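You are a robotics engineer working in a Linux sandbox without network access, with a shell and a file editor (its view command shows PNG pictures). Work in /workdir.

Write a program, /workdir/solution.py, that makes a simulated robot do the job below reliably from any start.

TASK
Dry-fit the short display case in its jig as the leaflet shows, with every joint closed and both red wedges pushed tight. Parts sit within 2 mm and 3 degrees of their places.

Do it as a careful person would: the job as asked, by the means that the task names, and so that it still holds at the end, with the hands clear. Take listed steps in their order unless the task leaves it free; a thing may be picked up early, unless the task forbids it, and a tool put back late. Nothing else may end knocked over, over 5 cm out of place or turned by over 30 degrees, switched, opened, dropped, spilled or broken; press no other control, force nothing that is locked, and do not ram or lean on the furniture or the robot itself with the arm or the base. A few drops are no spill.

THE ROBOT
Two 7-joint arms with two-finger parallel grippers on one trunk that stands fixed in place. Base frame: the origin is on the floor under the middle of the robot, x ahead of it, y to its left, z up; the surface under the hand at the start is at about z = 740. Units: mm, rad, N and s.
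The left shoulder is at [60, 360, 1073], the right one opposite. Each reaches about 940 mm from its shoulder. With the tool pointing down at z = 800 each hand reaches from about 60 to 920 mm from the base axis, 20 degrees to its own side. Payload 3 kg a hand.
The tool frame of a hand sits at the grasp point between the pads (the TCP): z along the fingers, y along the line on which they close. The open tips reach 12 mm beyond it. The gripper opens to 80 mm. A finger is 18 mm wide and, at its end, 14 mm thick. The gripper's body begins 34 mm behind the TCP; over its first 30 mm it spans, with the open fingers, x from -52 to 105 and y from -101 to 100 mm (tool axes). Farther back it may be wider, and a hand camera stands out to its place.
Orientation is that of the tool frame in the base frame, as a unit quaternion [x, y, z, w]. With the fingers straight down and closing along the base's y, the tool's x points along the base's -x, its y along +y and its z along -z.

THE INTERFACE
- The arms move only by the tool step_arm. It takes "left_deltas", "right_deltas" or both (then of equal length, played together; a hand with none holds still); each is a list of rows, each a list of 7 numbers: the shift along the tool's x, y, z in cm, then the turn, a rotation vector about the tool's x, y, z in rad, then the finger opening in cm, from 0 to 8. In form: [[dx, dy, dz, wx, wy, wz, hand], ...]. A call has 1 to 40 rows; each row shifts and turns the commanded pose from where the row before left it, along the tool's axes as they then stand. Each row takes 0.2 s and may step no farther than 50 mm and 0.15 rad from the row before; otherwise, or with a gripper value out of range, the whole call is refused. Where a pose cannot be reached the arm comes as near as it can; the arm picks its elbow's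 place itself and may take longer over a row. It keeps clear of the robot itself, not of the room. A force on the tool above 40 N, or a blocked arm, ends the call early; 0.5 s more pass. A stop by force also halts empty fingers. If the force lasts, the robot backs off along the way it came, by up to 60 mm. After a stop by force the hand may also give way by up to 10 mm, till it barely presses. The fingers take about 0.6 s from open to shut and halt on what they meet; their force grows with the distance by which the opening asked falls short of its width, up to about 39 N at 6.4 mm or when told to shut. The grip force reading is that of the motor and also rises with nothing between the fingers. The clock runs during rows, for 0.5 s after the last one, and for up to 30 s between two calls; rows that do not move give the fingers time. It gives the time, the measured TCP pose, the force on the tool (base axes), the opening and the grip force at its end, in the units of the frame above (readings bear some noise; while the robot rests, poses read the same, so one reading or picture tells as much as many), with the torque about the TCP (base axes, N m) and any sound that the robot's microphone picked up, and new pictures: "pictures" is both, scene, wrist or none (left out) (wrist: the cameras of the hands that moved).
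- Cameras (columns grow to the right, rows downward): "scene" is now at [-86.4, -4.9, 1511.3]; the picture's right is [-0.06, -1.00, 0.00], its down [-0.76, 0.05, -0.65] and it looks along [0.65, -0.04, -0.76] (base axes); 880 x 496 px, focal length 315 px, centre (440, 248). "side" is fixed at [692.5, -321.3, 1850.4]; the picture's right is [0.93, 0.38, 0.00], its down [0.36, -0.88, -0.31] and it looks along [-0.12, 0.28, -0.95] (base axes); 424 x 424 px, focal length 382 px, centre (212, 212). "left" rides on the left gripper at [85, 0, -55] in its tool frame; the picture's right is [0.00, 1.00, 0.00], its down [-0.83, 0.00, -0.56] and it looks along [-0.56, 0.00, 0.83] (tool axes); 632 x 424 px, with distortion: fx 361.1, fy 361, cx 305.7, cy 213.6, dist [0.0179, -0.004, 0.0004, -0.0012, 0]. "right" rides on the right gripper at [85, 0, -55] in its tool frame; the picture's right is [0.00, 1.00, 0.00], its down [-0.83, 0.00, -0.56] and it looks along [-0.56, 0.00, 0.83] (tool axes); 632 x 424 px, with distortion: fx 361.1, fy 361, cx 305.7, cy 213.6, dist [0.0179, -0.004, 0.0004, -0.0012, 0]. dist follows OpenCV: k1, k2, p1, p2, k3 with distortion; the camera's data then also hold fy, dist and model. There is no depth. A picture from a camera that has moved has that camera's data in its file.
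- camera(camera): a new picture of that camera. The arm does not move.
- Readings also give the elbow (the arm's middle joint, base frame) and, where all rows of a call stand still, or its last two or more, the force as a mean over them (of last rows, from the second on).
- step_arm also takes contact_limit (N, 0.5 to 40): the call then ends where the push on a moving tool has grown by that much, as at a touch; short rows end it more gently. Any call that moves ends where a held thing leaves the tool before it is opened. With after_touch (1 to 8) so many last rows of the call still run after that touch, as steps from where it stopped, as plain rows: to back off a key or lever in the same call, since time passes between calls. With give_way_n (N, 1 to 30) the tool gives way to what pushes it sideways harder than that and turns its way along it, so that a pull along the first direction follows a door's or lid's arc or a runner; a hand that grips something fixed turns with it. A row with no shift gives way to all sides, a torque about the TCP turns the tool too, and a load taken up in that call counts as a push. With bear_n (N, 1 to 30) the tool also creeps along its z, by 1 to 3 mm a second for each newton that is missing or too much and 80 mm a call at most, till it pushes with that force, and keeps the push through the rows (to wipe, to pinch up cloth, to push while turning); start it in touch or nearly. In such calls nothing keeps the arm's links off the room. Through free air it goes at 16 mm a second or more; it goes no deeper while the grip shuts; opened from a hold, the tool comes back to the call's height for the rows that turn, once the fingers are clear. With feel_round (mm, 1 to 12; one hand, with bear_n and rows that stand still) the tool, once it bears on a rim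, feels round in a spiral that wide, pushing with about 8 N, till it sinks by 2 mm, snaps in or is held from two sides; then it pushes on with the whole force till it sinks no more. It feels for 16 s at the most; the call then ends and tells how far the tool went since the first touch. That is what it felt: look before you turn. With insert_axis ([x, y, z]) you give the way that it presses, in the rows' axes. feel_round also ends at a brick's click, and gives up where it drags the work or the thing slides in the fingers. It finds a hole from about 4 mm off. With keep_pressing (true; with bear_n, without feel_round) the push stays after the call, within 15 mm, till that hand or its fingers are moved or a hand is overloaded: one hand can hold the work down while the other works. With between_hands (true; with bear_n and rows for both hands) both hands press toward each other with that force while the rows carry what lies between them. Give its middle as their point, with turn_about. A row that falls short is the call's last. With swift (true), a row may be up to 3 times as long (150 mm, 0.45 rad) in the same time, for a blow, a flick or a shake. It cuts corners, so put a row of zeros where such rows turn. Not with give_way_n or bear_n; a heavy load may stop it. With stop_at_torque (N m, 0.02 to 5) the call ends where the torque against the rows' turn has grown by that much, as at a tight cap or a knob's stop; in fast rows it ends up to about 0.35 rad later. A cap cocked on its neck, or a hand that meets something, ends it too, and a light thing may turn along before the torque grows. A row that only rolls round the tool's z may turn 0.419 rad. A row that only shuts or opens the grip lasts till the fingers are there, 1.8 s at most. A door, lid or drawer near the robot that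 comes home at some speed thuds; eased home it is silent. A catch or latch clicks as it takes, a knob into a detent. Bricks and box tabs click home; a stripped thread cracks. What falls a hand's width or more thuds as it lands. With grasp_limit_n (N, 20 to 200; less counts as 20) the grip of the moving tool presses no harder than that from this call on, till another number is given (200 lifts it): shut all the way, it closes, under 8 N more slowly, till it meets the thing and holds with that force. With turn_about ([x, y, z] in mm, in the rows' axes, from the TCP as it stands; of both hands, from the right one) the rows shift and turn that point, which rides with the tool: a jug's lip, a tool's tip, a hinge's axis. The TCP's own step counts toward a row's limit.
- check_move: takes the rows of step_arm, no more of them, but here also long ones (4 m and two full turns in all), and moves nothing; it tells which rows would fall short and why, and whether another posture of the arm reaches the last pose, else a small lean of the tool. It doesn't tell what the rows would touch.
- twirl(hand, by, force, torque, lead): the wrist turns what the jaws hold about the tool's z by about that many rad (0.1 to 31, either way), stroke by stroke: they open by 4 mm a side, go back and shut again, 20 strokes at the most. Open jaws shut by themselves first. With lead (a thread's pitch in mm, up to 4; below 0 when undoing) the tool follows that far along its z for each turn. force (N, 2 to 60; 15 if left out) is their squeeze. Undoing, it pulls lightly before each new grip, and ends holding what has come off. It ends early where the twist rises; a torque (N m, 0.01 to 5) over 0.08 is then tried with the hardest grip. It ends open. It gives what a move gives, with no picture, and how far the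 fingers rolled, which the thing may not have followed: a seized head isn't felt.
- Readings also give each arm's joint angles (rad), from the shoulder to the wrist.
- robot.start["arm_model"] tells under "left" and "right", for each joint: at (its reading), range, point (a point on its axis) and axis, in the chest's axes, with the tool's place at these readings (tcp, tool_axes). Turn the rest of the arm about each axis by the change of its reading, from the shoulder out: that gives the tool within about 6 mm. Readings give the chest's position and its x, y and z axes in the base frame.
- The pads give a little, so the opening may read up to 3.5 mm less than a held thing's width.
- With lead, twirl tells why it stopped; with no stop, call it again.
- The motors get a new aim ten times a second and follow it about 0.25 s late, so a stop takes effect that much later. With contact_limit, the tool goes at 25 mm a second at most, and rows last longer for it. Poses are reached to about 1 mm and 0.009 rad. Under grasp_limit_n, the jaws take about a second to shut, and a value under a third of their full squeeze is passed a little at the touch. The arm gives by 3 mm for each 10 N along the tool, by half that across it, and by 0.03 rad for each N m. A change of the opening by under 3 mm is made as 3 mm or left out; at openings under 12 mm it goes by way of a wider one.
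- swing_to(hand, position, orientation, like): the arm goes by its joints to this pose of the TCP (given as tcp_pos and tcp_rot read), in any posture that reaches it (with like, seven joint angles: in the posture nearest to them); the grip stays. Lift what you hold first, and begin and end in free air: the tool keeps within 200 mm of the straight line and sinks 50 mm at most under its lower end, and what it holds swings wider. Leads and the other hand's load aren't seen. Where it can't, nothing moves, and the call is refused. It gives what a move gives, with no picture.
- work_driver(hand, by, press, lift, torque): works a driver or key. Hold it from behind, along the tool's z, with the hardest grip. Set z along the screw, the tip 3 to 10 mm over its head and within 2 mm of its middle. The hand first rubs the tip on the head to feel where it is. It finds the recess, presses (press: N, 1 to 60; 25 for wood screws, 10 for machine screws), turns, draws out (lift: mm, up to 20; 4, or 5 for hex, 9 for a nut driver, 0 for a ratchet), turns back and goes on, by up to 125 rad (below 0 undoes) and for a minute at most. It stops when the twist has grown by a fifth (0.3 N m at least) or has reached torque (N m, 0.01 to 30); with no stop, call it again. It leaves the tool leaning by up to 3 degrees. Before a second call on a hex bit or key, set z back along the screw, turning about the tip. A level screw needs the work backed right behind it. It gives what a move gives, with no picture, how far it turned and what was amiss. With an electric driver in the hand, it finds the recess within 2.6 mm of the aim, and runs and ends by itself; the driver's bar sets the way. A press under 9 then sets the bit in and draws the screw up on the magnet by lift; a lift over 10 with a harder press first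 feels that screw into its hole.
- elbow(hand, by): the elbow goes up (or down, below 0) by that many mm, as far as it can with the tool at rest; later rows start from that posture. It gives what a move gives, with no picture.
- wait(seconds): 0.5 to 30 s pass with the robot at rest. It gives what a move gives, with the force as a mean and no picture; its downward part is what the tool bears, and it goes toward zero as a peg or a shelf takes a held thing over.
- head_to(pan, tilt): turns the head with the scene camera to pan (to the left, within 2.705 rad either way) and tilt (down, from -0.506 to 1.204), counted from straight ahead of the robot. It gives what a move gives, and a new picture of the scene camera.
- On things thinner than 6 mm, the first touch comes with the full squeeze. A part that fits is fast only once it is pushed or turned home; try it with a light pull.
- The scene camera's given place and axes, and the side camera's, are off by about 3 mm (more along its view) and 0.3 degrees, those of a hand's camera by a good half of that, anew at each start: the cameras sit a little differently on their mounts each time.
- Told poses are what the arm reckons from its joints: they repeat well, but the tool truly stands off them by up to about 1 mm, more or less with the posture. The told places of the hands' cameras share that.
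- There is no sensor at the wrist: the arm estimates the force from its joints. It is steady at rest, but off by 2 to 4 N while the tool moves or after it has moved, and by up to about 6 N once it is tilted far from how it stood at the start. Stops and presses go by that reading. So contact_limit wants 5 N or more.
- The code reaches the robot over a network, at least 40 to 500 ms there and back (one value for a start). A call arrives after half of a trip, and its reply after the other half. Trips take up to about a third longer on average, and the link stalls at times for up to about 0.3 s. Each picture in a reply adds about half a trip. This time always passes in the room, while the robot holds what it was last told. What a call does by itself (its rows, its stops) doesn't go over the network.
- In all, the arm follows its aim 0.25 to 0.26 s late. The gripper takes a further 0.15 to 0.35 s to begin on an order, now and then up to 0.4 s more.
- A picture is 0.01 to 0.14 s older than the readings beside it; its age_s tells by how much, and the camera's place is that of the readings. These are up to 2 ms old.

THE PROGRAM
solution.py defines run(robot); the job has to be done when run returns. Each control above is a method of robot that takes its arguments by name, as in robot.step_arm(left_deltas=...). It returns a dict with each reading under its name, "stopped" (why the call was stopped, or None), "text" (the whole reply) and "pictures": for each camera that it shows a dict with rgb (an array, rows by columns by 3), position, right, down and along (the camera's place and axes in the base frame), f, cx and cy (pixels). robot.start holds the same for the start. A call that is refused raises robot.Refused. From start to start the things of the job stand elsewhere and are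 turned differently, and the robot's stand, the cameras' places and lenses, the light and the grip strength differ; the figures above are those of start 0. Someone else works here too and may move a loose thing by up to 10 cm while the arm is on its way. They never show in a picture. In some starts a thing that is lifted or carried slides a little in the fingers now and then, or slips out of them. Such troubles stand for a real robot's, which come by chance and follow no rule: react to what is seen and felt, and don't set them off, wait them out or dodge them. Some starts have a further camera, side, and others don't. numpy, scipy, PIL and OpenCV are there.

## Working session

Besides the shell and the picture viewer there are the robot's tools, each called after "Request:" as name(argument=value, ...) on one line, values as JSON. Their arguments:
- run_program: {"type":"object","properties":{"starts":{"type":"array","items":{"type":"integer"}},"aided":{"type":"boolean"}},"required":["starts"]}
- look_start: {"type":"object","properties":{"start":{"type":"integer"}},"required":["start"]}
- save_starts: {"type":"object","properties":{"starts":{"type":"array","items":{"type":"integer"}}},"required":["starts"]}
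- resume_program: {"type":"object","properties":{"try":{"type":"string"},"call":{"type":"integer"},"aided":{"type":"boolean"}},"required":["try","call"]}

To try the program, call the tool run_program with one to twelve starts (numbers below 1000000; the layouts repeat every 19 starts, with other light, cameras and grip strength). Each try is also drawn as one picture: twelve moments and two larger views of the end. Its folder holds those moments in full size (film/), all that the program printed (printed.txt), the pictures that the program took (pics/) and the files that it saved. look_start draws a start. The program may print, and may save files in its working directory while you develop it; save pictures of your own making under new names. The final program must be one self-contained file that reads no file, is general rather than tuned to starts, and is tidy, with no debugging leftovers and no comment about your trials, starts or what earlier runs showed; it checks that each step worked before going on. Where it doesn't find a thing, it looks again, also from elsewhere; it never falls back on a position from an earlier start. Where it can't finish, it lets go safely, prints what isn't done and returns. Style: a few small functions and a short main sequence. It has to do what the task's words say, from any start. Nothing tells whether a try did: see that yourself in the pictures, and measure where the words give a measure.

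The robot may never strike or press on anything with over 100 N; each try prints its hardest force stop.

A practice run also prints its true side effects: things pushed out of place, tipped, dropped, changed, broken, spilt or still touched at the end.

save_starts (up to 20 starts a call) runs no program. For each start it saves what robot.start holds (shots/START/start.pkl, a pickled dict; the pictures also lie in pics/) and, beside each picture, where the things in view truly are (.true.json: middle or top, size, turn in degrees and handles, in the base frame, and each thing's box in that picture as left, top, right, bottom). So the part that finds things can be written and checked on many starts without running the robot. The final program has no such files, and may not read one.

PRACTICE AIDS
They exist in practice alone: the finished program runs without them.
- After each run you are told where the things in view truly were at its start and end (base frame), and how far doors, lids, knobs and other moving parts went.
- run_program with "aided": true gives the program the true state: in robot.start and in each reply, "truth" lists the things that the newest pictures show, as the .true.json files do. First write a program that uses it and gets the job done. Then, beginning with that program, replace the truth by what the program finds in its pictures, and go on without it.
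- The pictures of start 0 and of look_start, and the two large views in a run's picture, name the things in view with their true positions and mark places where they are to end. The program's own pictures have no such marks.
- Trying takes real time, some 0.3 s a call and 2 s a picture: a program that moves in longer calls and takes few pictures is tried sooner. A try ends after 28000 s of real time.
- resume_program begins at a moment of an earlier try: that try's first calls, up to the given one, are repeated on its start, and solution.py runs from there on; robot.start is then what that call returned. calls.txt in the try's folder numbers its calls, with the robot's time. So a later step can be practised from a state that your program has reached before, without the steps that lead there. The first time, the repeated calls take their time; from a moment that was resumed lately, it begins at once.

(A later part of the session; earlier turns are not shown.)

```bash
cd /workdir; cat src/f_bench.py
```

```text
# ---------------------------------------------------------------- the bench

CLEAR = TABLE + 76
CRUISE = 865.0
HELD, SLID = (0.6, 1, 0.5, 0.005, 0.003, 0.006), (4, 1, 4, 0.005, 0.06, 0.006)


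class Bench:
    """The two hands and all that is known of the things on the table."""

    def __init__(self, robot):
        self.hands = [Hand(robot, "left"), Hand(robot, "right")]
        self.busy = list(self.hands)
        self.jig = self.leaflet = self.handled = None
        self.parts, self.racks, self.done = [], [], 0
        self.outlooks = cycle([(0, 0, 0), (30, -50, -40), (-30, 40, -40)])

    def bodies(self):
        return [self.jig, self.leaflet] + self.parts

    def obstacles(self):
        return self.bodies() + self.racks

    def loose(self, *kinds):
        return [part for part in self.parts if not part.fitted and part.kind in (kinds or GRIPS)]

    def fitted(self, *kinds):
        """The parts that are in the jig, in the order in which they came."""
        return [part for part in self.parts if part.fitted and part.kind in (kinds or GRIPS)]

    def at(self, *place, **turn):
        """A pose given in the jig's frame."""
        return self.jig.pose @ pose(*place, **turn)

    def in_jig(self, part):
        return inv(self.jig.pose) @ part.pose

    def place(self, part):
        return self.in_jig(part)[:2, 3]

    def frame_to_come(self):
        return [Body("side", self.at(72, 0, 0, -QUARTER), True), Body("end", self.at(0, 152), True),
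                Body("end", self.at(0, -152), True)]

    def area(self):
        """The outline of the bench top round the jig."""
        return apply(self.jig.pose, BENCH)

    def park(self, hand):
        hand.go(*self.way(hand, tool_pose(380, hand.side * 520, 1080)), step=48)
        if hand.wound():
            hand.unwind()

    def travel(self, hand, goal):
        """Bring the tool to a pose over the tops of the things, with the other hand out of the way."""
        for other in self.busy:
            if other is not hand:
                self.park(other)
        self.busy = [hand]
        if hand.wound() and not hand.load:
            self.park(hand)
        hand.go(*self.way(hand, goal))

    def way(self, hand, goal):
        """Poses that lead up, back from the leaflet, across and down again."""
        start, level, swing = inv(hand.drift) @ hand.aim, CRUISE, 150
        for part in self.parts:
            if part.hand is hand:
                corners = apply(part.pose, part.shape.solids)
                level = CLEAR + max(TIP, *[-(corners @ at[2, :3]).min() for at in (start, goal)])
                swing = max(swing, norm(corners, axis=-1).max() + 10)
        high = [hand.drawn_in(raised(at, max(level - at[2, 3], 0))) for at in (start, goal)]
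        if self.leaflet is None or norm(to_twist(inv(start) @ goal) * [1, 1, 0, 300, 300, 300]) < 60:
            return [*high, goal]
        limit = self.leaflet.pose[0, 3] - swing
        back = [pose(min(limit + max(at[2, 3] - CRUISE, 0) / 2 - at[0, 3], 0)) @ at for at in high]
        return [high[0], *back, high[1], goal]

    def photograph(self, hand, poses):
        views = []
        hand.drift, hand.opening = np.eye(4), 80.0
        for at in poses:
            self.travel(hand, hand.drawn_in(at))
            views.append(hand.look())
        return views

    def scan(self):
        """Pictures of the whole table, each time from other places."""
        views, shift = [], pose(*next(self.outlooks))
        for hand, lanes in zip(self.hands, ((100, 350, 600), (20, -190, -420))):
            taken = self.photograph(hand, [shift @ tool_pose(480, y, 1060, 0, 0.35) for y in lanes[::-1]]
                                    + [shift @ tool_pose(680, y, 1060, 0, 0.1) for y in lanes])
            hand.mount.grey = np.median(np.concatenate([view.image[view.free][::7] for view in taken]), 0)
            views += taken
        return views

    def circle(self, place):
        """Pictures of a place from all round."""
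        centre = pose(*place, TABLE + 180)
        hand = min(self.hands, key=lambda hand: norm(hand.shoulder[:2] - place))
        ahead = hand.bearing(centre) - hand.side * np.pi / 4
        poses = [hand.drawn_in(centre @ pose(yaw=ahead + turn) @ tool_pose(back, 0, 0, 0, pitch)) for turn, back, pitch in
                 ((-2.4, -45, 0), (-1.2, -45, 0), (0, -45, 0), (0, 45, 0.5), (1.2, -45, 0), (2.4, -45, 0))]
        return self.photograph(hand, [at for at in poses if room(80, at, [self.leaflet]) > 9 and abs(hand.roll(at)) < 2.8])

    def find_jig(self, views):
        """Find the jig and the leaflet, and set the cameras right on the jig; gives the views taken for it."""
        found = find(views, "jig", [])
        if not found:
            raise Trouble("the jig was not found")
        self.jig, close = found[0], []
        self.leaflet = find_leaflet(views, self.jig)
        for hand in self.hands[::-1]:
            close += self.photograph(hand, [self.jig.pose @ tool_pose(*place) for place in (
                (-10, 0, 210, -hand.side * QUARTER, 0.35), (-70, 0, 150, 0, 0), (-10, 0, 210, 0, 0.55))])
        calibrate(views + close, self.jig)
        return close

    def seek(self, views, kind):
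        """Search for one more part of a kind, first where one was last handled; tells whether it is found."""
        areas = [(NEAR_RIGHT, FAR_LEFT - NEAR_RIGHT)]
        if self.handled and self.handled.kind == kind:
            areas.insert(0, (self.handled.pose[:2, 3] - 200, (400, 400)))
        for corner, span in areas:
            place = hunt(views, kind, self.bodies(), corner, span, 5)[0][:2, 3]
            log("  seek", kind, place)
            views += self.circle(place)
            part = find_fallen(views, kind, self.bodies(), place)
            if part:
                self.parts.append(part)
                return True
        return False

    def still_there(self, views, part, reach):
        """Whether a part is found again within this reach of where it was; it then takes the pose found."""
        trial = Body(part.kind, part.pose)
        others = [body for body in self.bodies() if body is not part]
        score = track(clearest(views, part, 4), trial, others, LEVEL, (4, 4, 0, 0, 0, 0.05) if part.fitted else [0] * 6)
        moved = norm(trial.solids() - part.solids(), axis=-1).max()
        if score < 0.75 or moved > 2: log("  still there?", part.kind, part.fitted, show(part.pose), round(score, 2), round(moved, 1))
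        if score > 0.6 and 3 < moved < reach:
            part.pose = trial.pose
        return score > 0.6 and moved < reach

    def complete(self, views):
        """Search for the parts that are missing."""
        for kind in GRIPS:
            while len(self.loose(kind) + self.fitted(kind)) < LOOKS[kind].count:
                if not self.seek(views, kind):
                    raise Trouble(f"a {kind} was not found")

    def survey(self):
        """Find all the loose parts, and make sure of the one that was fitted last."""
        views = self.scan()
        if self.jig is None:
            views += self.find_jig(views)
            for kind in GRIPS:
                self.parts += find(views, kind, self.bodies())
        else:
            self.parts = [part for part in self.parts if part.fitted or part is not self.handled]
            self.parts = [part for part in self.parts if part.fitted or self.still_there(views, part, 3)]
        self.complete(views)
        for part in self.fitted()[-1:]:
            if not self.still_there(views + self.overlook(self.busy[0], [part]), part, 25):
                self.parts.remove(part)
                self.handled = part
                self.complete(views)
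        self.racks = self.racks or [rack_under(self.loose(kind)) for kind in REVERSIBLE]
        self.handled, self.done = None, min(self.done, len(self.fitted()))

    def anchor(self, hand, parts=()):
        """Look at the jig to take out the arm's drift and to measure these parts in it; gives the view."""
        view = hand.look()
        self.measure([view], parts)
        hand.drift = view.told @ inv(view.pose)
        log("anchor", tw(inv(view.told) @ view.pose))
        return view

    def measure(self, views, parts):
        slack = {**{part: SEATED for part in parts}, **{view: spread(0.5, 0.5, 0.0008, 0.0008) for view in views}}
        fit(views, [self.jig] + self.fitted(), self.bodies(), slack, (7, 5, 4, 3, 2, 2))
        for part in parts:
            score = track(views, part, self.bodies(), SEATED, (4, 2, 2 * (part.kind == "divider"), 0, 0, 0.04))
            log("  measured", part.kind, show(self.in_jig(part)), round(score, 2))
            if score < 0.45:
                raise Trouble(f"a {part.kind} is not where it was put")

    def overlook(self, hand, parts):
        """Two pictures of these parts in the jig."""
        y = np.mean([self.place(part)[1] for part in parts]).clip(-100, 100)
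        return self.photograph(hand, [self.jig.pose @ tool_pose(10, y + shift, 200, 0, 0.45) for shift in (-55, 55)])

    def inspect(self, parts):
        """Measure where these fitted parts are now."""
        self.measure(self.overlook(self.busy[0], parts), parts)


# ---------------------------------------------------------------- handling parts

def upended(slack, way):
    """A spread that is meant for an upright part, for one that is held in this way."""
    return np.array(slack)[[0, 2, 1, 3, 5, 4] if way.face % 2 else slice(None)]


def sight(bench, grasp):
    """Look at a loose part from above its grasp; gives the tool's pose for that grasp."""
    part, was = grasp.part, grasp.part.pose
    views = bench.photograph(grasp.hand, [raised(was @ grasp.way.pick @ pose(20), 105)])
    score = track(views, part, bench.bodies(), upended(LEVEL, grasp.way), (4, 0, 0, 0, 0, 0))
    log("sight", describe(grasp), show(part.pose), round(score, 2), "moved", tw(inv(was) @ part.pose))
    if score < 0.6:
        raise Trouble(f"the {part.kind} is no longer where it was")
    return part.pose @ grasp.way.pick


def take(hand, part, way, at, outward):
    """Come to a grasp from 60 mm outward of it and grip; gives the part's pose in the hand."""
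    hand.go(pose(*60 * outward) @ at, step=10)
    if not hand.move(at, step=5, rest=1, contact_limit=8):
        raise Trouble(f"the fingers met something on their way to the {part.kind}")
    hand.grip(0)
    log("  gripped", hand.width, hand.force, tw(inv(at) @ hand.told))
    if not hand.holding(way.width):
        hand.grip(way.opening)
        raise Trouble(f"the {part.kind} was not between the fingers")
    hand.load = way.width
    return from_twist(to_twist(inv(hand.told) @ at) * [1, 0, 1, 0, 1, 0]) @ inv(way.hold)


def pick(bench, grasp):
    """Grip a part and lift it."""
    hand, part, way = grasp[:3]
    bench.handled = part
    at, outward = sight(bench, grasp), (part.pose @ sole(part.kind, way.face))[:3, 2]
    hand.opening = way.opening
    hand.go(hand.drawn_in(pose(*90 * outward) @ at), step=10)
    part.pose, part.hand, part.way = take(hand, part, way, at, outward), hand, way
    hand.go(raised(at, 25), step=8)


def held_at(part):
    return part.hand.where() @ part.pose


def carry(bench, part, goal):
    """Bring a held part over a pose, and measure there how it sits in the hand."""
    lowest = apply(goal, part.shape.solids)[..., 2].min()
    bench.travel(part.hand, raised(goal, CLEAR - lowest) @ inv(part.pose))


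def gauge(view, part):
    """Measure how a part sits in the hand; where it is not well found as it was, it may have slid."""
    was = part.pose
    score = best_fit([view], part, [pose(0, y) @ was for y in (0, -1.2, 1.2)], [], upended(HELD, part.way))
    log("  gauge", round(score, 2), tw(part.pose @ inv(was)), show(part.pose))
    if score < 0.88:
        kept = part.pose
        slides = [pose(x, 0, z, pitch=pitch) @ was for x, z, pitch in product((-4, 0, 4), (0, 4), (-0.1, 0, 0.1))]
        if best_fit([view], part, slides, [], upended(SLID, part.way)) < score + 0.12:
            part.pose = kept
        log("  slid?", round(support(matches([view], part, [part])), 2), tw(part.pose @ inv(was)))


def lead(part, *goals, **options):
    """Move a held part through these poses; gives how far it ends from the last, in the base's axes."""
    ok = part.hand.move(*[goal @ inv(part.pose) for goal in goals], rest=1, **options)
    log("  lead", ok, (held_at(part) - goals[-1])[:3, 3], tw(inv(goals[-1]) @ held_at(part)).split(" ", 3)[3], part.hand.force)
    return (held_at(part) - goals[-1])[:3, 3]


def steer(part, goals, axes):
    return part.hand.steer([goal @ inv(part.pose) for goal in goals], axes)


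def lower(part, at):
    """Lower a held part toward this pose till it touches; gives how much too high it then is."""
    lead(part, raised(at, 4), step=5, contact_limit=8)
    return lead(part, raised(at, -2.5), step=1.5, contact_limit=12)[2] - 2.5


def set_down(part, at):
    """Stand a held part at this pose, and correct its height in the hand by that touch."""
    high = lower(part, at)
    if abs(high) > 3:
        raise Trouble(f"the {part.kind} did not come down where it should")
    part.pose = inv(part.hand.where()) @ raised(held_at(part), -high)


def let_go(bench, part, fitted=True):
    hand = part.hand
    part.pose, part.hand, part.fitted = held_at(part), None, fitted
    bench.parts.append(bench.parts.pop(bench.parts.index(part)))
    hand.grip(round(part.way.width + 8))
    hand.go(raised(hand.where(), 35), step=10)


def put_aside(bench, part, at):
    log('put aside', part.kind, show(at))
    carry(bench, part, at)
    gauge(part.hand.look(), part)
    lower(part, at)
    let_go(bench, part, False)


def stow(bench, part):
    """Stand a held part on the nearest free place of the table from which it is easily had again."""
    hand, way = part.hand, part.way
    others = [body for body in bench.obstacles() if body is not part]
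    ways = [way for way in rescue_holds(part.kind, way.face) if half_taken(part.kind, way)] if way.face else holds(part.kind)
    clear = (at for at in spots(Body(part.kind, held_at(part)), way.face, others, bench.area())
             if strain(hand, at @ way.hold, 20) < 30 and gap(gripper(round(way.width + 8)), at @ way.hold, others) > 3)
    places = list(islice(clear, 150))
    if not places:
        raise Trouble(f"there is no room for the {part.kind}")
    easy = min(map(price, ways)) + 25
    put_aside(bench, part, next((at for at in places if plan(bench.hands, [Body(part.kind, at)], ways, None, others, easy)),
                                places[0]))


def hand_over(bench, part):
    """Pass a part to the other hand, which takes it a quarter turn nearer to upright; the hands meet in a V."""
    giver, way = part.hand, taking_way(part.kind, part.way)
    taker = next(hand for hand in bench.hands if hand is not giver)
    given, taken = part.way.hold[:3, 2], way.hold[:3, 2]
    up, left = (vector / norm(vector) for vector in (-given - taken, giver.side * (taken - given)))
    at = pose(min(600, bench.leaflet.pose[0, 3] - 170), 0, 890)
    at[:3, :3] = np.cross(left, up), left, up
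    bench.travel(giver, at @ pose(*-part.shape.middle) @ inv(part.pose))
    taker.drift, taker.opening, grasp = np.eye(4), 80.0, held_at(part) @ way.hold
    bench.busy = [giver, taker]
    taker.go(grasp @ pose(z=-170), grasp @ pose(15, z=-100))
    seen = Body(part.kind, None)
    sags = [giver.where() @ pose(pitch=pitch) @ part.pose for pitch in (0, -0.05, 0.05, -0.1, 0.1, -0.17, 0.17, -0.25, 0.25)]
    score = best_fit([taker.look()], seen, sags, [], spread(2, 2, 0.03, 0.03))
    log("  offered", round(score, 2), tw(inv(giver.where()) @ seen.pose @ inv(part.pose)))
    grasp, taker.opening = seen.pose @ way.hold if score > 0.5 else grasp, round(way.width + 22)
    taker.go(grasp @ pose(z=-90), step=10)
    held = take(taker, part, way, grasp, -grasp[:3, 2])
    giver.grip(round(part.way.width + 18))
    part.pose, part.hand, part.way = held, taker, way
    giver.go(giver.where() @ pose(z=-60), giver.where() @ pose(z=-150), step=15)


def rescue(bench, part):
    """Take a stray part and stand it upright on the table; if need be, only lay it where there is more room."""
    ways = [way for face in range(4) if uprightness(part, face) > 0.55 for way in rescue_holds(part.kind, face)]
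    righting = [way for way in ways if way.face == 0 or half_taken(part.kind, way)]
    grasp = (plan(bench.hands, [part], righting, None, bench.obstacles(), 100)
             or plan(bench.hands, [part], ways, None, bench.obstacles()))
    if grasp is None:
        bench.handled = part
        raise Trouble(f"the {part.kind} cannot be gripped")
    log("rescue", part.kind, "face", grasp.way.face, half_taken(part.kind, grasp.way))
    pick(bench, grasp)
    while part.way.face and half_taken(part.kind, part.way):
        hand_over(bench, part)
    stow(bench, part)


def first_side(bench, goal):
    """Of the two sides, the one to take first so that the other can still be had later."""
    def dearness(order):
        first, second = order
        later = [body for body in bench.obstacles() if body is not first and body.kind != "end"] + bench.frame_to_come()
        return (price(plan(bench.hands, [first], holds("side"), goal, bench.obstacles()))
                + 1.5 * price(plan(bench.hands, [second], holds("side"), bench.at(-97, 0, 0, QUARTER), later)))

    return min(permutations(bench.loose("side")), key=dearness)[0]


def strays(bench):
    """The loose parts that have fallen over or lie on the jig or on other parts, the highest first."""
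    def astray(part):
        others = [body for body in bench.bodies() if body is not part and body is not bench.leaflet]
        return uprightness(part) < 0.997 or (part.pose[2, 3] > TABLE + 3 and gap(part.shape, part.pose, others) < 2)

    return sorted(filter(astray, bench.loose()), key=lambda part: -apply(part.pose, part.shape.middle)[2])


def choose(bench, kind, goal):
    """A grasp that brings a loose part to this pose; None if something had to be moved first."""
    astray = strays(bench)
    parts = astray[:1] or bench.loose(kind)
    if kind == "side" and len(parts) == 2:
        parts = [first_side(bench, goal)]
    usable = len(astray) < 2 and parts[0].kind == kind and uprightness(parts[0]) > 0.9
    grasp = plan(bench.hands, parts, holds(kind), goal, bench.obstacles()) if usable else None
    if price(grasp) < DEAR:
        return grasp
    move = None if astray else rearrangement(bench.hands, parts, goal, bench.obstacles() + bench.frame_to_come(), bench.area())
    if price(move) < price(grasp):
        log("relocate", describe(move), "to", show(move.goal))
        pick(bench, move)
        put_aside(bench, move.part, move.goal)
    elif astray or grasp is None:
        rescue(bench, parts[0])
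    else:
        return grasp


def fetch(bench, kind, goal):
    """Pick up a loose part that can be brought to this pose, and hold it over that."""
    for _ in range(8):
        grasp = choose(bench, kind, goal)
        if grasp:
            pick(bench, grasp)
            carry(bench, grasp.part, goal)
            gauge(bench.anchor(grasp.hand), grasp.part)
            return grasp.part
    raise Trouble(f"no {kind} can be brought to its place")


def free_hands(bench):
    """Lift the hands, and stand what one of them still holds on the table."""
    for part in [part for part in bench.parts if part.hand and not part.hand.load]:
        part.pose, part.hand = held_at(part), None
    for hand in sorted(bench.busy, key=lambda hand: bool(hand.load)):
        if not hand.load:
            hand.go(hand.drawn_in(raised(hand.where() @ pose(z=-30), max(CRUISE - hand.where()[2, 3], 0))), step=15)
    for part in [part for part in bench.parts if part.hand]:
        stow(bench, part)
```

```bash
cd /workdir; cat src/g_steps.py src/x_dev.py; cat tmp/dev.py; cat tmp/exp1.py
```

```text
# ---------------------------------------------------------------- the leaflet's steps

SIDEWAYS, FREELY = np.array([0, 1, 0]), np.zeros(3)
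FORWARD, LEFTWARD = 0, 1
WEDGE_BLOCKS = 110, -90
TRIES = 8

# For each kind and axis: the tool's pose as it meets the part, from the part's place, and the fingers' opening.
TOUCHES = {
    ("side", FORWARD): (tool_pose(-17.5, 0, 40), 0), ("side", LEFTWARD): (tool_pose(-4.6, -181.2, 28), 0),
    ("end", FORWARD): (tool_pose(-89.5, 0, 40), 0), ("end", LEFTWARD): (tool_pose(0, 32, 29), 80),
    ("board", FORWARD): (tool_pose(-78.6, -6, 20.6), 0), ("board", LEFTWARD): (tool_pose(0, -38, 20.6), 0),
    ("wedge", FORWARD): (tool_pose(-24.6, 0, 24, -0.137), 0), ("wedge", LEFTWARD): (tool_pose(2.5, -54, 22), 0),
}


def push(bench, part, axis, target, force):
    """Push a part in the jig along an axis, till it is at the target or resists with this force; tells which."""
    def tool(along):
        return bench.at(*np.where(np.arange(2) == axis, along, place)) @ touch

    touch, opening = TOUCHES[part.kind, axis]
    place, flat = bench.place(part), [part] * (part.kind in ("board", "wedge"))
    hand = min(bench.hands, key=lambda hand: strain(hand, tool(target), 10) + 30 * (hand not in bench.busy))
    hand.opening = float(opening)
    bench.travel(hand, raised(tool(place[axis] - 3.5), 75))
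    bench.anchor(hand, flat)
    place = bench.place(part)
    start = tool(place[axis] - 3.5)
    hand.go(raised(start, 55 - touch[2, 3] / 2))
    if not hand.move(start, step=5, rest=1, contact_limit=8):
        raise Trouble(f"the fingers met something beside the {part.kind}")
    slowly = target - 4 - force / 1.2
    free = slowly < place[axis] or hand.move(tool(slowly), step=3.5, contact_limit=8)
    free = hand.move(tool(target), step=1, rest=1, contact_limit=force) and free
    reached = (inv(bench.jig.pose) @ hand.where() @ inv(touch))[axis, 3]
    log("  push", part.kind, axis, free, round(place[axis], 2), "->", round(reached, 2), "of", round(target, 2), hand.force, hand.name)
    hand.go(tool(reached - 4), raised(tool(reached - 4), 75), step=12)
    if flat:
        part.pose = tool(max(reached, place[axis])) @ inv(tool(place[axis])) @ part.pose
        bench.anchor(hand, flat)
    return not free or target - reached > force / 8


def close(bench, part, x, y):
    """Push a part of the frame on till it is no longer short of this place."""
    for _ in range(4):
        short = (x, y) - bench.place(part)
        if short.max() < 1.2:
            return
        push(bench, part, short.argmax(), (x, y)[short.argmax()] + 5, 18)
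        bench.inspect(bench.fitted("side", "end"))
    raise Trouble(f"a joint of a {part.kind} does not close")


def lay_far_side(bench):
    start = bench.at(69.5, -3, 0, -QUARTER)
    part = fetch(bench, "side", start)
    set_down(part, start)
    steer(part, [bench.at(x, -0.7, -0.3, -QUARTER) for x in (71, 74)], SIDEWAYS)
    let_go(bench, part)


def seat_far_side(bench, side):
    bench.inspect([side])
    close(bench, side, 72.3, -3)


def slide_in(bench, part, x, ys, yaw, axes):
    """Slide a held part forward into its joints, which end at x; ys are the lines to try."""
    for y in ys:
        steer(part, [bench.at(x - back, y, -0.8, yaw) for back in (26, 22, 18)], axes)
        if lead(part, bench.at(x + 2.5, y, -0.8, yaw), step=1.2, contact_limit=24)[0] > -4:
            return
    lead(part, bench.at(x - 26, ys[0], 0, yaw), step=2, contact_limit=20)
    raise Trouble(f"the {part.kind} does not go into its joint")


def lay_left_end(bench):
    start = bench.at(-27, 150.5, 0)
    part = fetch(bench, "end", start)
    set_down(part, start)
    slide_in(bench, part, 0.5, (153.3, 152.6, 153.8), 0, FREELY)
    let_go(bench, part)


def seat_left_end(bench, end):
    side = bench.fitted("side")[0]
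    push(bench, side, LEFTWARD, 4, 12)
    bench.inspect([side, end])
    close(bench, end, 0.3, 152.3)
    close(bench, side, 72, 0.4)


def board_line(bench, number):
    return bench.place(bench.fitted("side")[0])[1] + 119.5 - 47.8 * number


def lay_board(bench):
    """The first board is laid a finger's room from the end, the others beside the one before."""
    number = len(bench.fitted("board"))
    y = board_line(bench, number)
    start = bench.at(-18, y - 1.5, 6) if number else bench.at(-13, y - 33, 6)
    part = fetch(bench, "board", start)
    start = start @ pose(-64 - inv(part.pose)[0, 3])
    set_down(part, start)
    if number:
        steer(part, [start @ pose(x, 1.5, -0.3) for x in (0.5, 1)], SIDEWAYS)
    let_go(bench, part)


def seat_board(bench, board):
    line = board_line(bench, len(bench.fitted("board")) - 1)
    for _ in range(5):
        x, y = bench.place(board)
        if y < line - 1:
            push(bench, board, LEFTWARD, line + 0.8, 6)
        elif x < -0.3:
            push(bench, board, FORWARD, 3.5, 8)
        else:
            return
    raise Trouble("a board does not go into the groove")


def lay_right_end(bench):
    y = bench.place(bench.fitted("side")[0])[1] - 153.2
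    start = bench.at(-27, y - 1, 0, np.pi)
    part = fetch(bench, "end", start)
    set_down(part, start)
    slide_in(bench, part, 0.5, y + np.array([0, 0.7, -0.7]), np.pi, SIDEWAYS)
    let_go(bench, part)


def seat_right_end(bench, end):
    bench.inspect(bench.fitted("end", "side"))
    close(bench, end, 0.3, -153)


def lay_near_side(bench):
    tips = [apply(bench.in_jig(end), np.array([[-72, 0, 0], [72, 0, 0]])) for end in bench.fitted("end")]
    y = np.mean([tip[tip[:, 0].argmin(), 1] for tip in tips])
    start = bench.at(-97, y, 0, QUARTER)
    part = fetch(bench, "side", start)
    set_down(part, start)
    slide_in(bench, part, -71.5, y + np.array([0, 0.7, -0.7]), QUARTER, SIDEWAYS)
    let_go(bench, part)


def seat_near_side(bench, side):
    end = bench.fitted("end")[1]
    push(bench, end, LEFTWARD, -143, 20)
    bench.inspect(bench.fitted("end", "side"))
    close(bench, side, -72, 0)
    close(bench, end, -0.3, -151.3)


def wedge_line(bench):
    return bench.place(bench.fitted("side")[1])[0] - 28.9


def lay_wedge(bench):
    """The first wedge is laid between the blocks, a finger's room from the case; the second beyond the case's end."""
    start = bench.at(*((wedge_line(bench) - 1.5, -176) if bench.fitted("wedge") else (-136, 20)), 0, -QUARTER)
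    part = fetch(bench, "wedge", start)
    set_down(part, start)
    let_go(bench, part)


def seat_wedge(bench, wedge):
    block = WEDGE_BLOCKS[bench.fitted("wedge").index(wedge)]
    if bench.place(wedge)[0] < wedge_line(bench) - 5:
        push(bench, wedge, FORWARD, wedge_line(bench) + 1, 6)
    if not push(bench, wedge, LEFTWARD, block + 16, 20) or bench.place(wedge)[1] < block + 3:
        raise Trouble("a wedge is not tight")
    wedge.tight = bench.place(wedge)[1]


def lay_divider(bench):
    """A divider is tilted so that one lower edge finds the housings, and is righted against their wall."""
    def tilted(angle, y, z):
        return rim @ pose(0, y, z, roll=-angle) @ pose(0, -2.87)

    slot = HOUSINGS[len(bench.fitted("divider"))]
    far, near = [apply(side.pose, np.array([side.pose[1, 0] * -slot, -4.8, 52])) for side in bench.fitted("side")]
    rim = pose(*(far + near)[:2] / 2, bench.jig.pose[2, 3] + 52, np.arctan2(*(far - near)[1::-1]))
    part = fetch(bench, "divider", raised(rim, -40))
    for x, y in ((0, 0), (0.6, 0.5), (-0.6, -0.5)):
        part.hand.go(raised(tilted(0.2, y, 0), 10) @ pose(x) @ inv(part.pose), step=10)
        if lead(part, tilted(0.2, y, -3) @ pose(x), step=2, contact_limit=15)[2] < 2:
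            lead(part, tilted(0.2, 3.6, -4.5), step=1.5, contact_limit=20)
            lead(part, tilted(0.1, 3.4, -6), tilted(0, 3, -8), step=1.5, contact_limit=20)
            if lead(part, raised(rim, -36), step=4, contact_limit=15)[2] < 4:
                lead(part, raised(rim, -43), step=1.5, contact_limit=15)
                return let_go(bench, part)
        lead(part, raised(held_at(part), 10 + (rim - held_at(part))[2, 3]), step=4)
    raise Trouble("a divider does not go into its housings")


def seat_divider(bench, divider):
    bench.inspect(bench.fitted("side", "wedge") + [divider])
    if bench.in_jig(divider)[2, 3] > 13.4:
        hand, top = bench.busy[0], bench.at(*bench.place(divider), 52 + TIP) @ DOWN
        hand.opening = 0.0
        bench.travel(hand, raised(top, 30))
        hand.move(raised(top, -3), step=1.5, rest=1, contact_limit=15)
        bench.inspect([divider])
    if bench.in_jig(divider)[2, 3] > 13.4:
        raise Trouble("a divider is not down in its housings")
    for wedge in bench.fitted("wedge"):
        if bench.place(wedge)[1] < wedge.tight - 1.2 or not bench.loose():
            seat_wedge(bench, wedge)


Step = namedtuple("Step", "name lay seat")
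STEPS = ([Step("the far side", lay_far_side, seat_far_side), Step("the left end", lay_left_end, seat_left_end)]
         + [Step("the boards", lay_board, seat_board)] * 6
         + [Step("the right end", lay_right_end, seat_right_end), Step("the near side", lay_near_side, seat_near_side)]
         + [Step("the wedges", lay_wedge, seat_wedge)] * 2 + [Step("the dividers", lay_divider, seat_divider)] * 7)


def advance(bench):
    """Fit the next part."""
    step = STEPS[bench.done]
    log("==", bench.done, step.name, "t =", max(hand.reply["t"] for hand in bench.hands))
    if len(bench.fitted()) == bench.done:
        step.lay(bench)
    step.seat(bench, bench.fitted()[-1])
    bench.done += 1


def verify(bench):
    """Measure the finished case once more."""
    bench.inspect(bench.fitted("side", "end", "wedge", "divider"))
    for part, place in zip(bench.fitted("side") + bench.fitted("end"), ((72.5, 0.6), (-71.5, 0.6), (0.6, 152.5), (0.6, -151.4))):
        close(bench, part, *place)


def attempt(bench, action):
    """Carry out an action; after any trouble, free the hands, look at the table anew and try again."""
    for number in range(TRIES):
        try:
            if number:
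                free_hands(bench)
                bench.survey()
            action(bench)
            return True
        except Trouble as trouble:
            log("TROUBLE", trouble, [(p.kind, show(held_at(p)), p.hand.width) for p in bench.parts if p.hand])
            print(f"{bench.done}: {trouble}.")
    return False


def withdraw(bench):
    """End with the hands empty and clear of the work."""
    with suppress(Trouble):
        free_hands(bench)
        for hand in bench.busy:
            bench.park(hand)


def run(robot):
    bench = Bench(robot)
    going = attempt(bench, Bench.survey)
    for _ in range(2 * len(STEPS)):
        going = going and (bench.done == len(STEPS) or attempt(bench, advance))
    finished = bench.done == len(STEPS) and attempt(bench, verify)
    withdraw(bench)
    if not finished:
        log("GAVE UP")
        print("Not done:", ", ".join(dict.fromkeys(step.name for step in STEPS[bench.done:])) or "closing the joints")
    else: log("ALL DONE")

import os, pickle, time
np.set_printoptions(precision=2, suppress=True, linewidth=170)
def show(p): return f'({p[0,3]:.2f},{p[1,3]:.2f},{p[2,3]:.2f} yaw {np.degrees(yaw_of(p)):.2f} tilt {np.degrees(p[2,0]):.2f},{np.degrees(p[2,1]):.2f})'
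def tw(m): return '[' + ' '.join(f'{v:.2f}' for v in to_twist(m) * [1, 1, 1, 57.3, 57.3, 57.3]) + ']'
CALLS = [0]
def log(*a):
    with open('log.txt', 'a') as f: print(f'c{CALLS[0]}', *a, file=f)

def describe(g):
    h = inv(sole(g.part.kind, g.way.face)) @ g.way.hold; r = to_twist(g.way.pick @ inv(g.way.hold))[3:] * 57.3 * (g.part.kind not in REVERSIBLE)
    return f'{g.part.kind} {g.hand.name} {g.cost:.0f} (f{g.way.face} x{h[0,3]:.0f} z{h[2,3]:.0f} p{np.degrees(np.arcsin(min(1, np.hypot(h[0,2], h[1,2])))):.0f} t{r[0]:.0f} o{g.way.opening} yaw {np.degrees(yaw_of(g.part.pose @ g.way.pick)):.0f})'

class Counting:
    def __init__(self, robot): self._r = robot; self.start = robot.start; self.Refused = robot.Refused
    def __getattr__(self, name):
        def call(**k):
            CALLS[0] += 1
            return getattr(self._r, name)(**k)
        return call

LOOKS_TAKEN = []
_look = Hand.look
def look(self):
    view = _look(self)
    LOOKS_TAKEN.append(dict(call=CALLS[0], hand=self.name, place=self.told[:3, 3].copy(), opening=self.width, pose=view.pose.copy(),
                            bodies=[(b.kind, b.pose, b.fitted, b.hand and b.hand.name) for b in THE[0].bodies() if b], mount=(self.mount.told, self.mount.pose, self.mount.grey)))
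    pickle.dump(LOOKS_TAKEN, open('looks.pkl', 'wb'))
    return view
Hand.look = look
THE = [None]

DROPS = {}
RANDOM = np.random.default_rng()
_carry = carry
def carry(bench, part, goal):
    if DROPS.get(part.kind, 0) >= RANDOM.uniform() and goal[2, 3] > TABLE + 10 and abs((inv(bench.jig.pose) @ goal)[0, 3]) < 140:
        DROPS[part.kind] *= DECAY
        hand, lowest = part.hand, apply(goal, part.shape.solids)[..., 2].min()
        legs = [hand.aim] + bench.way(hand, raised(goal, CLEAR - lowest) @ inv(part.pose))
        poses = [at for a, b in zip(legs, legs[1:]) for at in hand.path(a, b, 35)]
        poses += poses[-1:] * 4
        n = RANDOM.integers(len(poses))
        rows = [hand.row(at) for at in poses[:n + 4]]
        for row in rows[n:]: row[6] = min(8, part.way.width / 10 + 0.5)
        rows += [[0] * 6 + [rows[-1][6]]] * 3
        for first in range(0, len(rows), 40):
            hand.read(hand.robot.step_arm(**{hand.name + "_deltas": rows[first:first + 40]}))
        hand.load = None
        raise Trouble('dropped on purpose')
    _carry(bench, part, goal)

DECAY = 0.0
_run = run
def run(robot):
    _run(Counting(robot))
_init = Bench.__init__
def init(self, robot):
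    _init(self, robot); THE[0] = self
Bench.__init__ = init
import sys,json,glob,pickle,time,numpy as np,cv2
from PIL import Image
np.set_printoptions(precision=2,suppress=True,linewidth=170)
import os
for f in ('a_shapes','b_vision','c_find','d_hand','e_plan'):
    if os.path.exists(f'/workdir/src/{f}.py'): exec(compile(open(f'/workdir/src/{f}.py').read(),f,'exec'))
def loadpic(f):
    c=json.load(open(f.replace('.png','.json')))
    for k in ('position','right','down','along','dist'):
        if k in c: c[k]=np.array(c[k],float)
    c['rgb']=np.asarray(Image.open(f).convert('RGB')); return c
KIND={'grooved cherry side':('side',0),'cherry end piece':('end',-90),'red wedge':('wedge',0),'walnut back board':('board',90),'short maple divider':('divider',90)}
def truth(s):
    T=json.load(open(f'/workdir/shots/{s%19}/pics/000_scene.true.json'))['things']
    return [Body(KIND[t['name']][0],pose(*t['centre'][:2],t['foot_top_z'][0],np.radians(t['yaw']+KIND[t['name']][1]))) for t in T]
OFF={'left':np.array([.1,.6,-.65]),'right':np.array([0,1.05,.6])}
def oldview(f,m,opening):
    c=loadpic(f); n=m.told.copy(); n[:3,3]=85,0,-55
    return View(c,m,opening,(camera_pose(c)@inv(n))[:3,3]-OFF['left' if 'left' in f else 'right'])
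def loadviews(run,s,n=9):
    d=pickle.load(open(f'/workdir/shots/{s}/start.pkl','rb')); out={}
    for h in('left','right'):
        T=from_twist(np.r_[d[h+'_tcp_pos'],Rotation.from_quat(d[h+'_tcp_rot']).as_rotvec()])
        m=Mount(inv(T)@camera_pose(d['pictures'][h]))
        out[h]=[oldview(f,m,80.1) for f in sorted(glob.glob(f'{run}/pics/*_{h}.png'))[1:1+n]]
    return out
def draw(view,bodies,sc=2,gamma=.75):
    im=cv2.resize(((view.image.clip(0,255)/255)**gamma*255).astype('uint8'),None,fx=sc,fy=sc,interpolation=cv2.INTER_CUBIC)
    for b in bodies:
        seen=view.visible(b,bodies)
        for p in view.project(apply(view.placed(b),b.shape.points[seen])): cv2.circle(im,tuple(int(v) for v in ((p+.5)*sc-.5).round()),1 if sc>=2 else 0,(0,255,255),-1)
    return im[::-1,::-1]
def sheet(ims,cols,out='/workdir/tmp/a.png'):
    ims=list(ims)
    while len(ims)%cols: ims.append(np.zeros_like(ims[0]))
    Image.fromarray(np.vstack([np.hstack(ims[i:i+cols]) for i in range(0,len(ims),cols)])).save(out)
STARTS=[1,2,3,5,6,7,9,12,14,15,16,17]
def survey_views(s,n=6):
    V=loadviews(f'/workdir/runs/006_start{s}',s,n)
    for h in V: V[h][0].mount.grey=np.median(np.concatenate([v.image[v.free][::7] for v in V[h][:6]]),0)
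    return V
def show(p): return f'({p[0,3]:.2f},{p[1,3]:.2f},{p[2,3]:.2f} yaw {np.degrees(yaw_of(p)):.2f} tilt {np.degrees(p[2,0]):.2f},{np.degrees(p[2,1]):.2f})'
def state(run,k):
    S=pickle.load(open(f'/workdir/runs/{run}/state{k}.pkl','rb')); M={}
    for n,h in zip(('left','right'),S['hands']):
        M[n]=Mount(h['mt']); M[n].pose=h['mp']; M[n].grey=h['grey']
    B=[Body('jig',S['jig']),Body('leaflet',S['leaflet'])]
    for kind,at,f in S['parts']: B.append(Body(kind,at)); B[-1].fitted=f
    return M,B
def pics(run): return sorted(f for f in glob.glob(f'/workdir/runs/{run}/pics/*.png') if 'left' in f or 'right' in f)
def viewof(f,M,opening=80): return oldview(f,M['left' if 'left' in f else 'right'],opening)
def tw(m): return '[' + ' '.join(f'{v:.2f}' for v in to_twist(m) * [1, 1, 1, 57.3, 57.3, 57.3]) + ']'
def log(*a): print(*a)

def looks(run):
    L=pickle.load(open(f'/workdir/runs/{run}/looks.pkl','rb')); P=pics(run)[-len(L):]
    return {l['call']:(l,p) for l,p in zip(L,P)}
def seen(run,call):
    l,p=looks(run)[call]; m=Mount(l['mount'][0]); m.pose,m.grey=l['mount'][1:]
    v=View(loadpic(p),m,l['opening'],l['place']); v.pose=l['pose']; B=[]
    for kind,at,f,h in l['bodies']:
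        b=Body(kind,at); b.fitted=f; b.hand=h; B.append(b)
    return v,B

def J(bench, part):
    m = inv(bench.jig.pose) @ held_at(part)
    return f'{m[0,3]:.1f},{m[1,3]:.1f},{m[2,3]:.1f} y{(np.degrees(yaw_of(m))+45)%90-45:.2f} F{part.hand.force[0]:.0f},{part.hand.force[1]:.0f},{part.hand.force[2]:.0f}'
def probe(bench, part, x, yaw, z, legs, limit):
    hand = part.hand
    quiet = log
    y = legs[0][1]
    for back in (24, 21, 18):
        goal = bench.at(x - back, y, z, yaw) @ inv(part.pose)
        hand.move(goal, step=2, rest=1, contact_limit=15)
        hand.lag = (hand.lag + 0.7 * (goal - hand.where())[:3, 3] * SIDEWAYS).clip(-2, 2)
    out = [J(bench, part)]
    for short, y in legs:
        ok = hand.move(bench.at(x - short, y, z, yaw) @ inv(part.pose), step=1.2, rest=2, contact_limit=limit)
        out.append(('' if ok else 'STOP ') + J(bench, part))
        if not ok: break
    hand.move(bench.at(x - 24, y, z, yaw) @ inv(part.pose), step=2, rest=1, contact_limit=30)
    return ' | '.join(out)

def lay_right_end(bench):
    side = bench.fitted("side")[0]
    y0 = bench.place(side)[1] - 152
    start = bench.at(-27, y0 - 2, 0, np.pi)
    part = fetch(bench, "end", start)
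    set_down(part, start)
    for z in (-0.8, -2.0):
        for d in (1.0, 1.7, 2.4, 3.1, 3.8, 0.3, -0.4):
            log('PROBE end', z, d, round(y0, 2), probe(bench, part, 0.5, np.pi, z, [(s, y0 - d) for s in (13.5, 10, 6)], 12))
        bench.anchor(part.hand, [side]); y0 = bench.place(side)[1] - 152
    slide_in(bench, part, 0.5, y0 - 1.2 + np.array([0, 0.7, -0.7]), np.pi, SIDEWAYS)
    lead(part, bench.at(1.5, y0 - 2, -0.8, np.pi + 0.012), step=1, contact_limit=20)
    let_go(bench, part)

def tips(bench):
    t = [apply(bench.in_jig(end), np.array([[-72, 0, 0], [72, 0, 0]])) for end in bench.fitted("end")]
    return [tip[tip[:, 0].argmin(), 1] for tip in t]

def lay_near_side(bench):
    bench.inspect(bench.fitted("board"))
    L, R = tips(bench)
    start = bench.at(-97, L - 153, 0, QUARTER)
    part = fetch(bench, "side", start)
    set_down(part, start)
    for z, d, d2 in ((-0.8, 1.0, -0.3), (-0.8, 1.0, 1.0), (-2, 1.0, 1.0), (-2, 1.6, 1.6), (-2, 1.6, -0.3), (-2, 0.4, 0.4), (-0.8, 0.4, 0.4), (-0.8, 1.6, 1.6)):
        log('PROBE side', z, d, d2, round(L, 2), round(R, 2), probe(bench, part, -71.5, QUARTER, z, [(13.5, L - 152 - d), (9, L - 152 - d), (7, L - 152 - d2), (2, L - 152 - d2), (-1.5, L - 152 - d2)], 14))
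        back = part.hand.where()
        part.hand.go(raised(back, 60), step=10)
        held = part.pose
        views = []
        for y in (-100, 100):
            part.hand.go(bench.at(-97, y, 110, QUARTER) @ inv(part.pose)); views.append(part.hand.look())
        try: bench.measure(views, bench.fitted("end"))
        except Trouble: pass
        L, R = tips(bench)
        part.hand.go(raised(back, 60), raised(back, 6), step=20)
        lower(part, bench.at(-95.5, L - 153, 0, QUARTER))
    raise SystemExit
STEPS[8] = Step("the right end", lay_right_end, seat_right_end); STEPS[9] = Step("the near side", lay_near_side, None)
_run2 = run
def run(robot):
    with suppress(SystemExit): _run2(robot)
```

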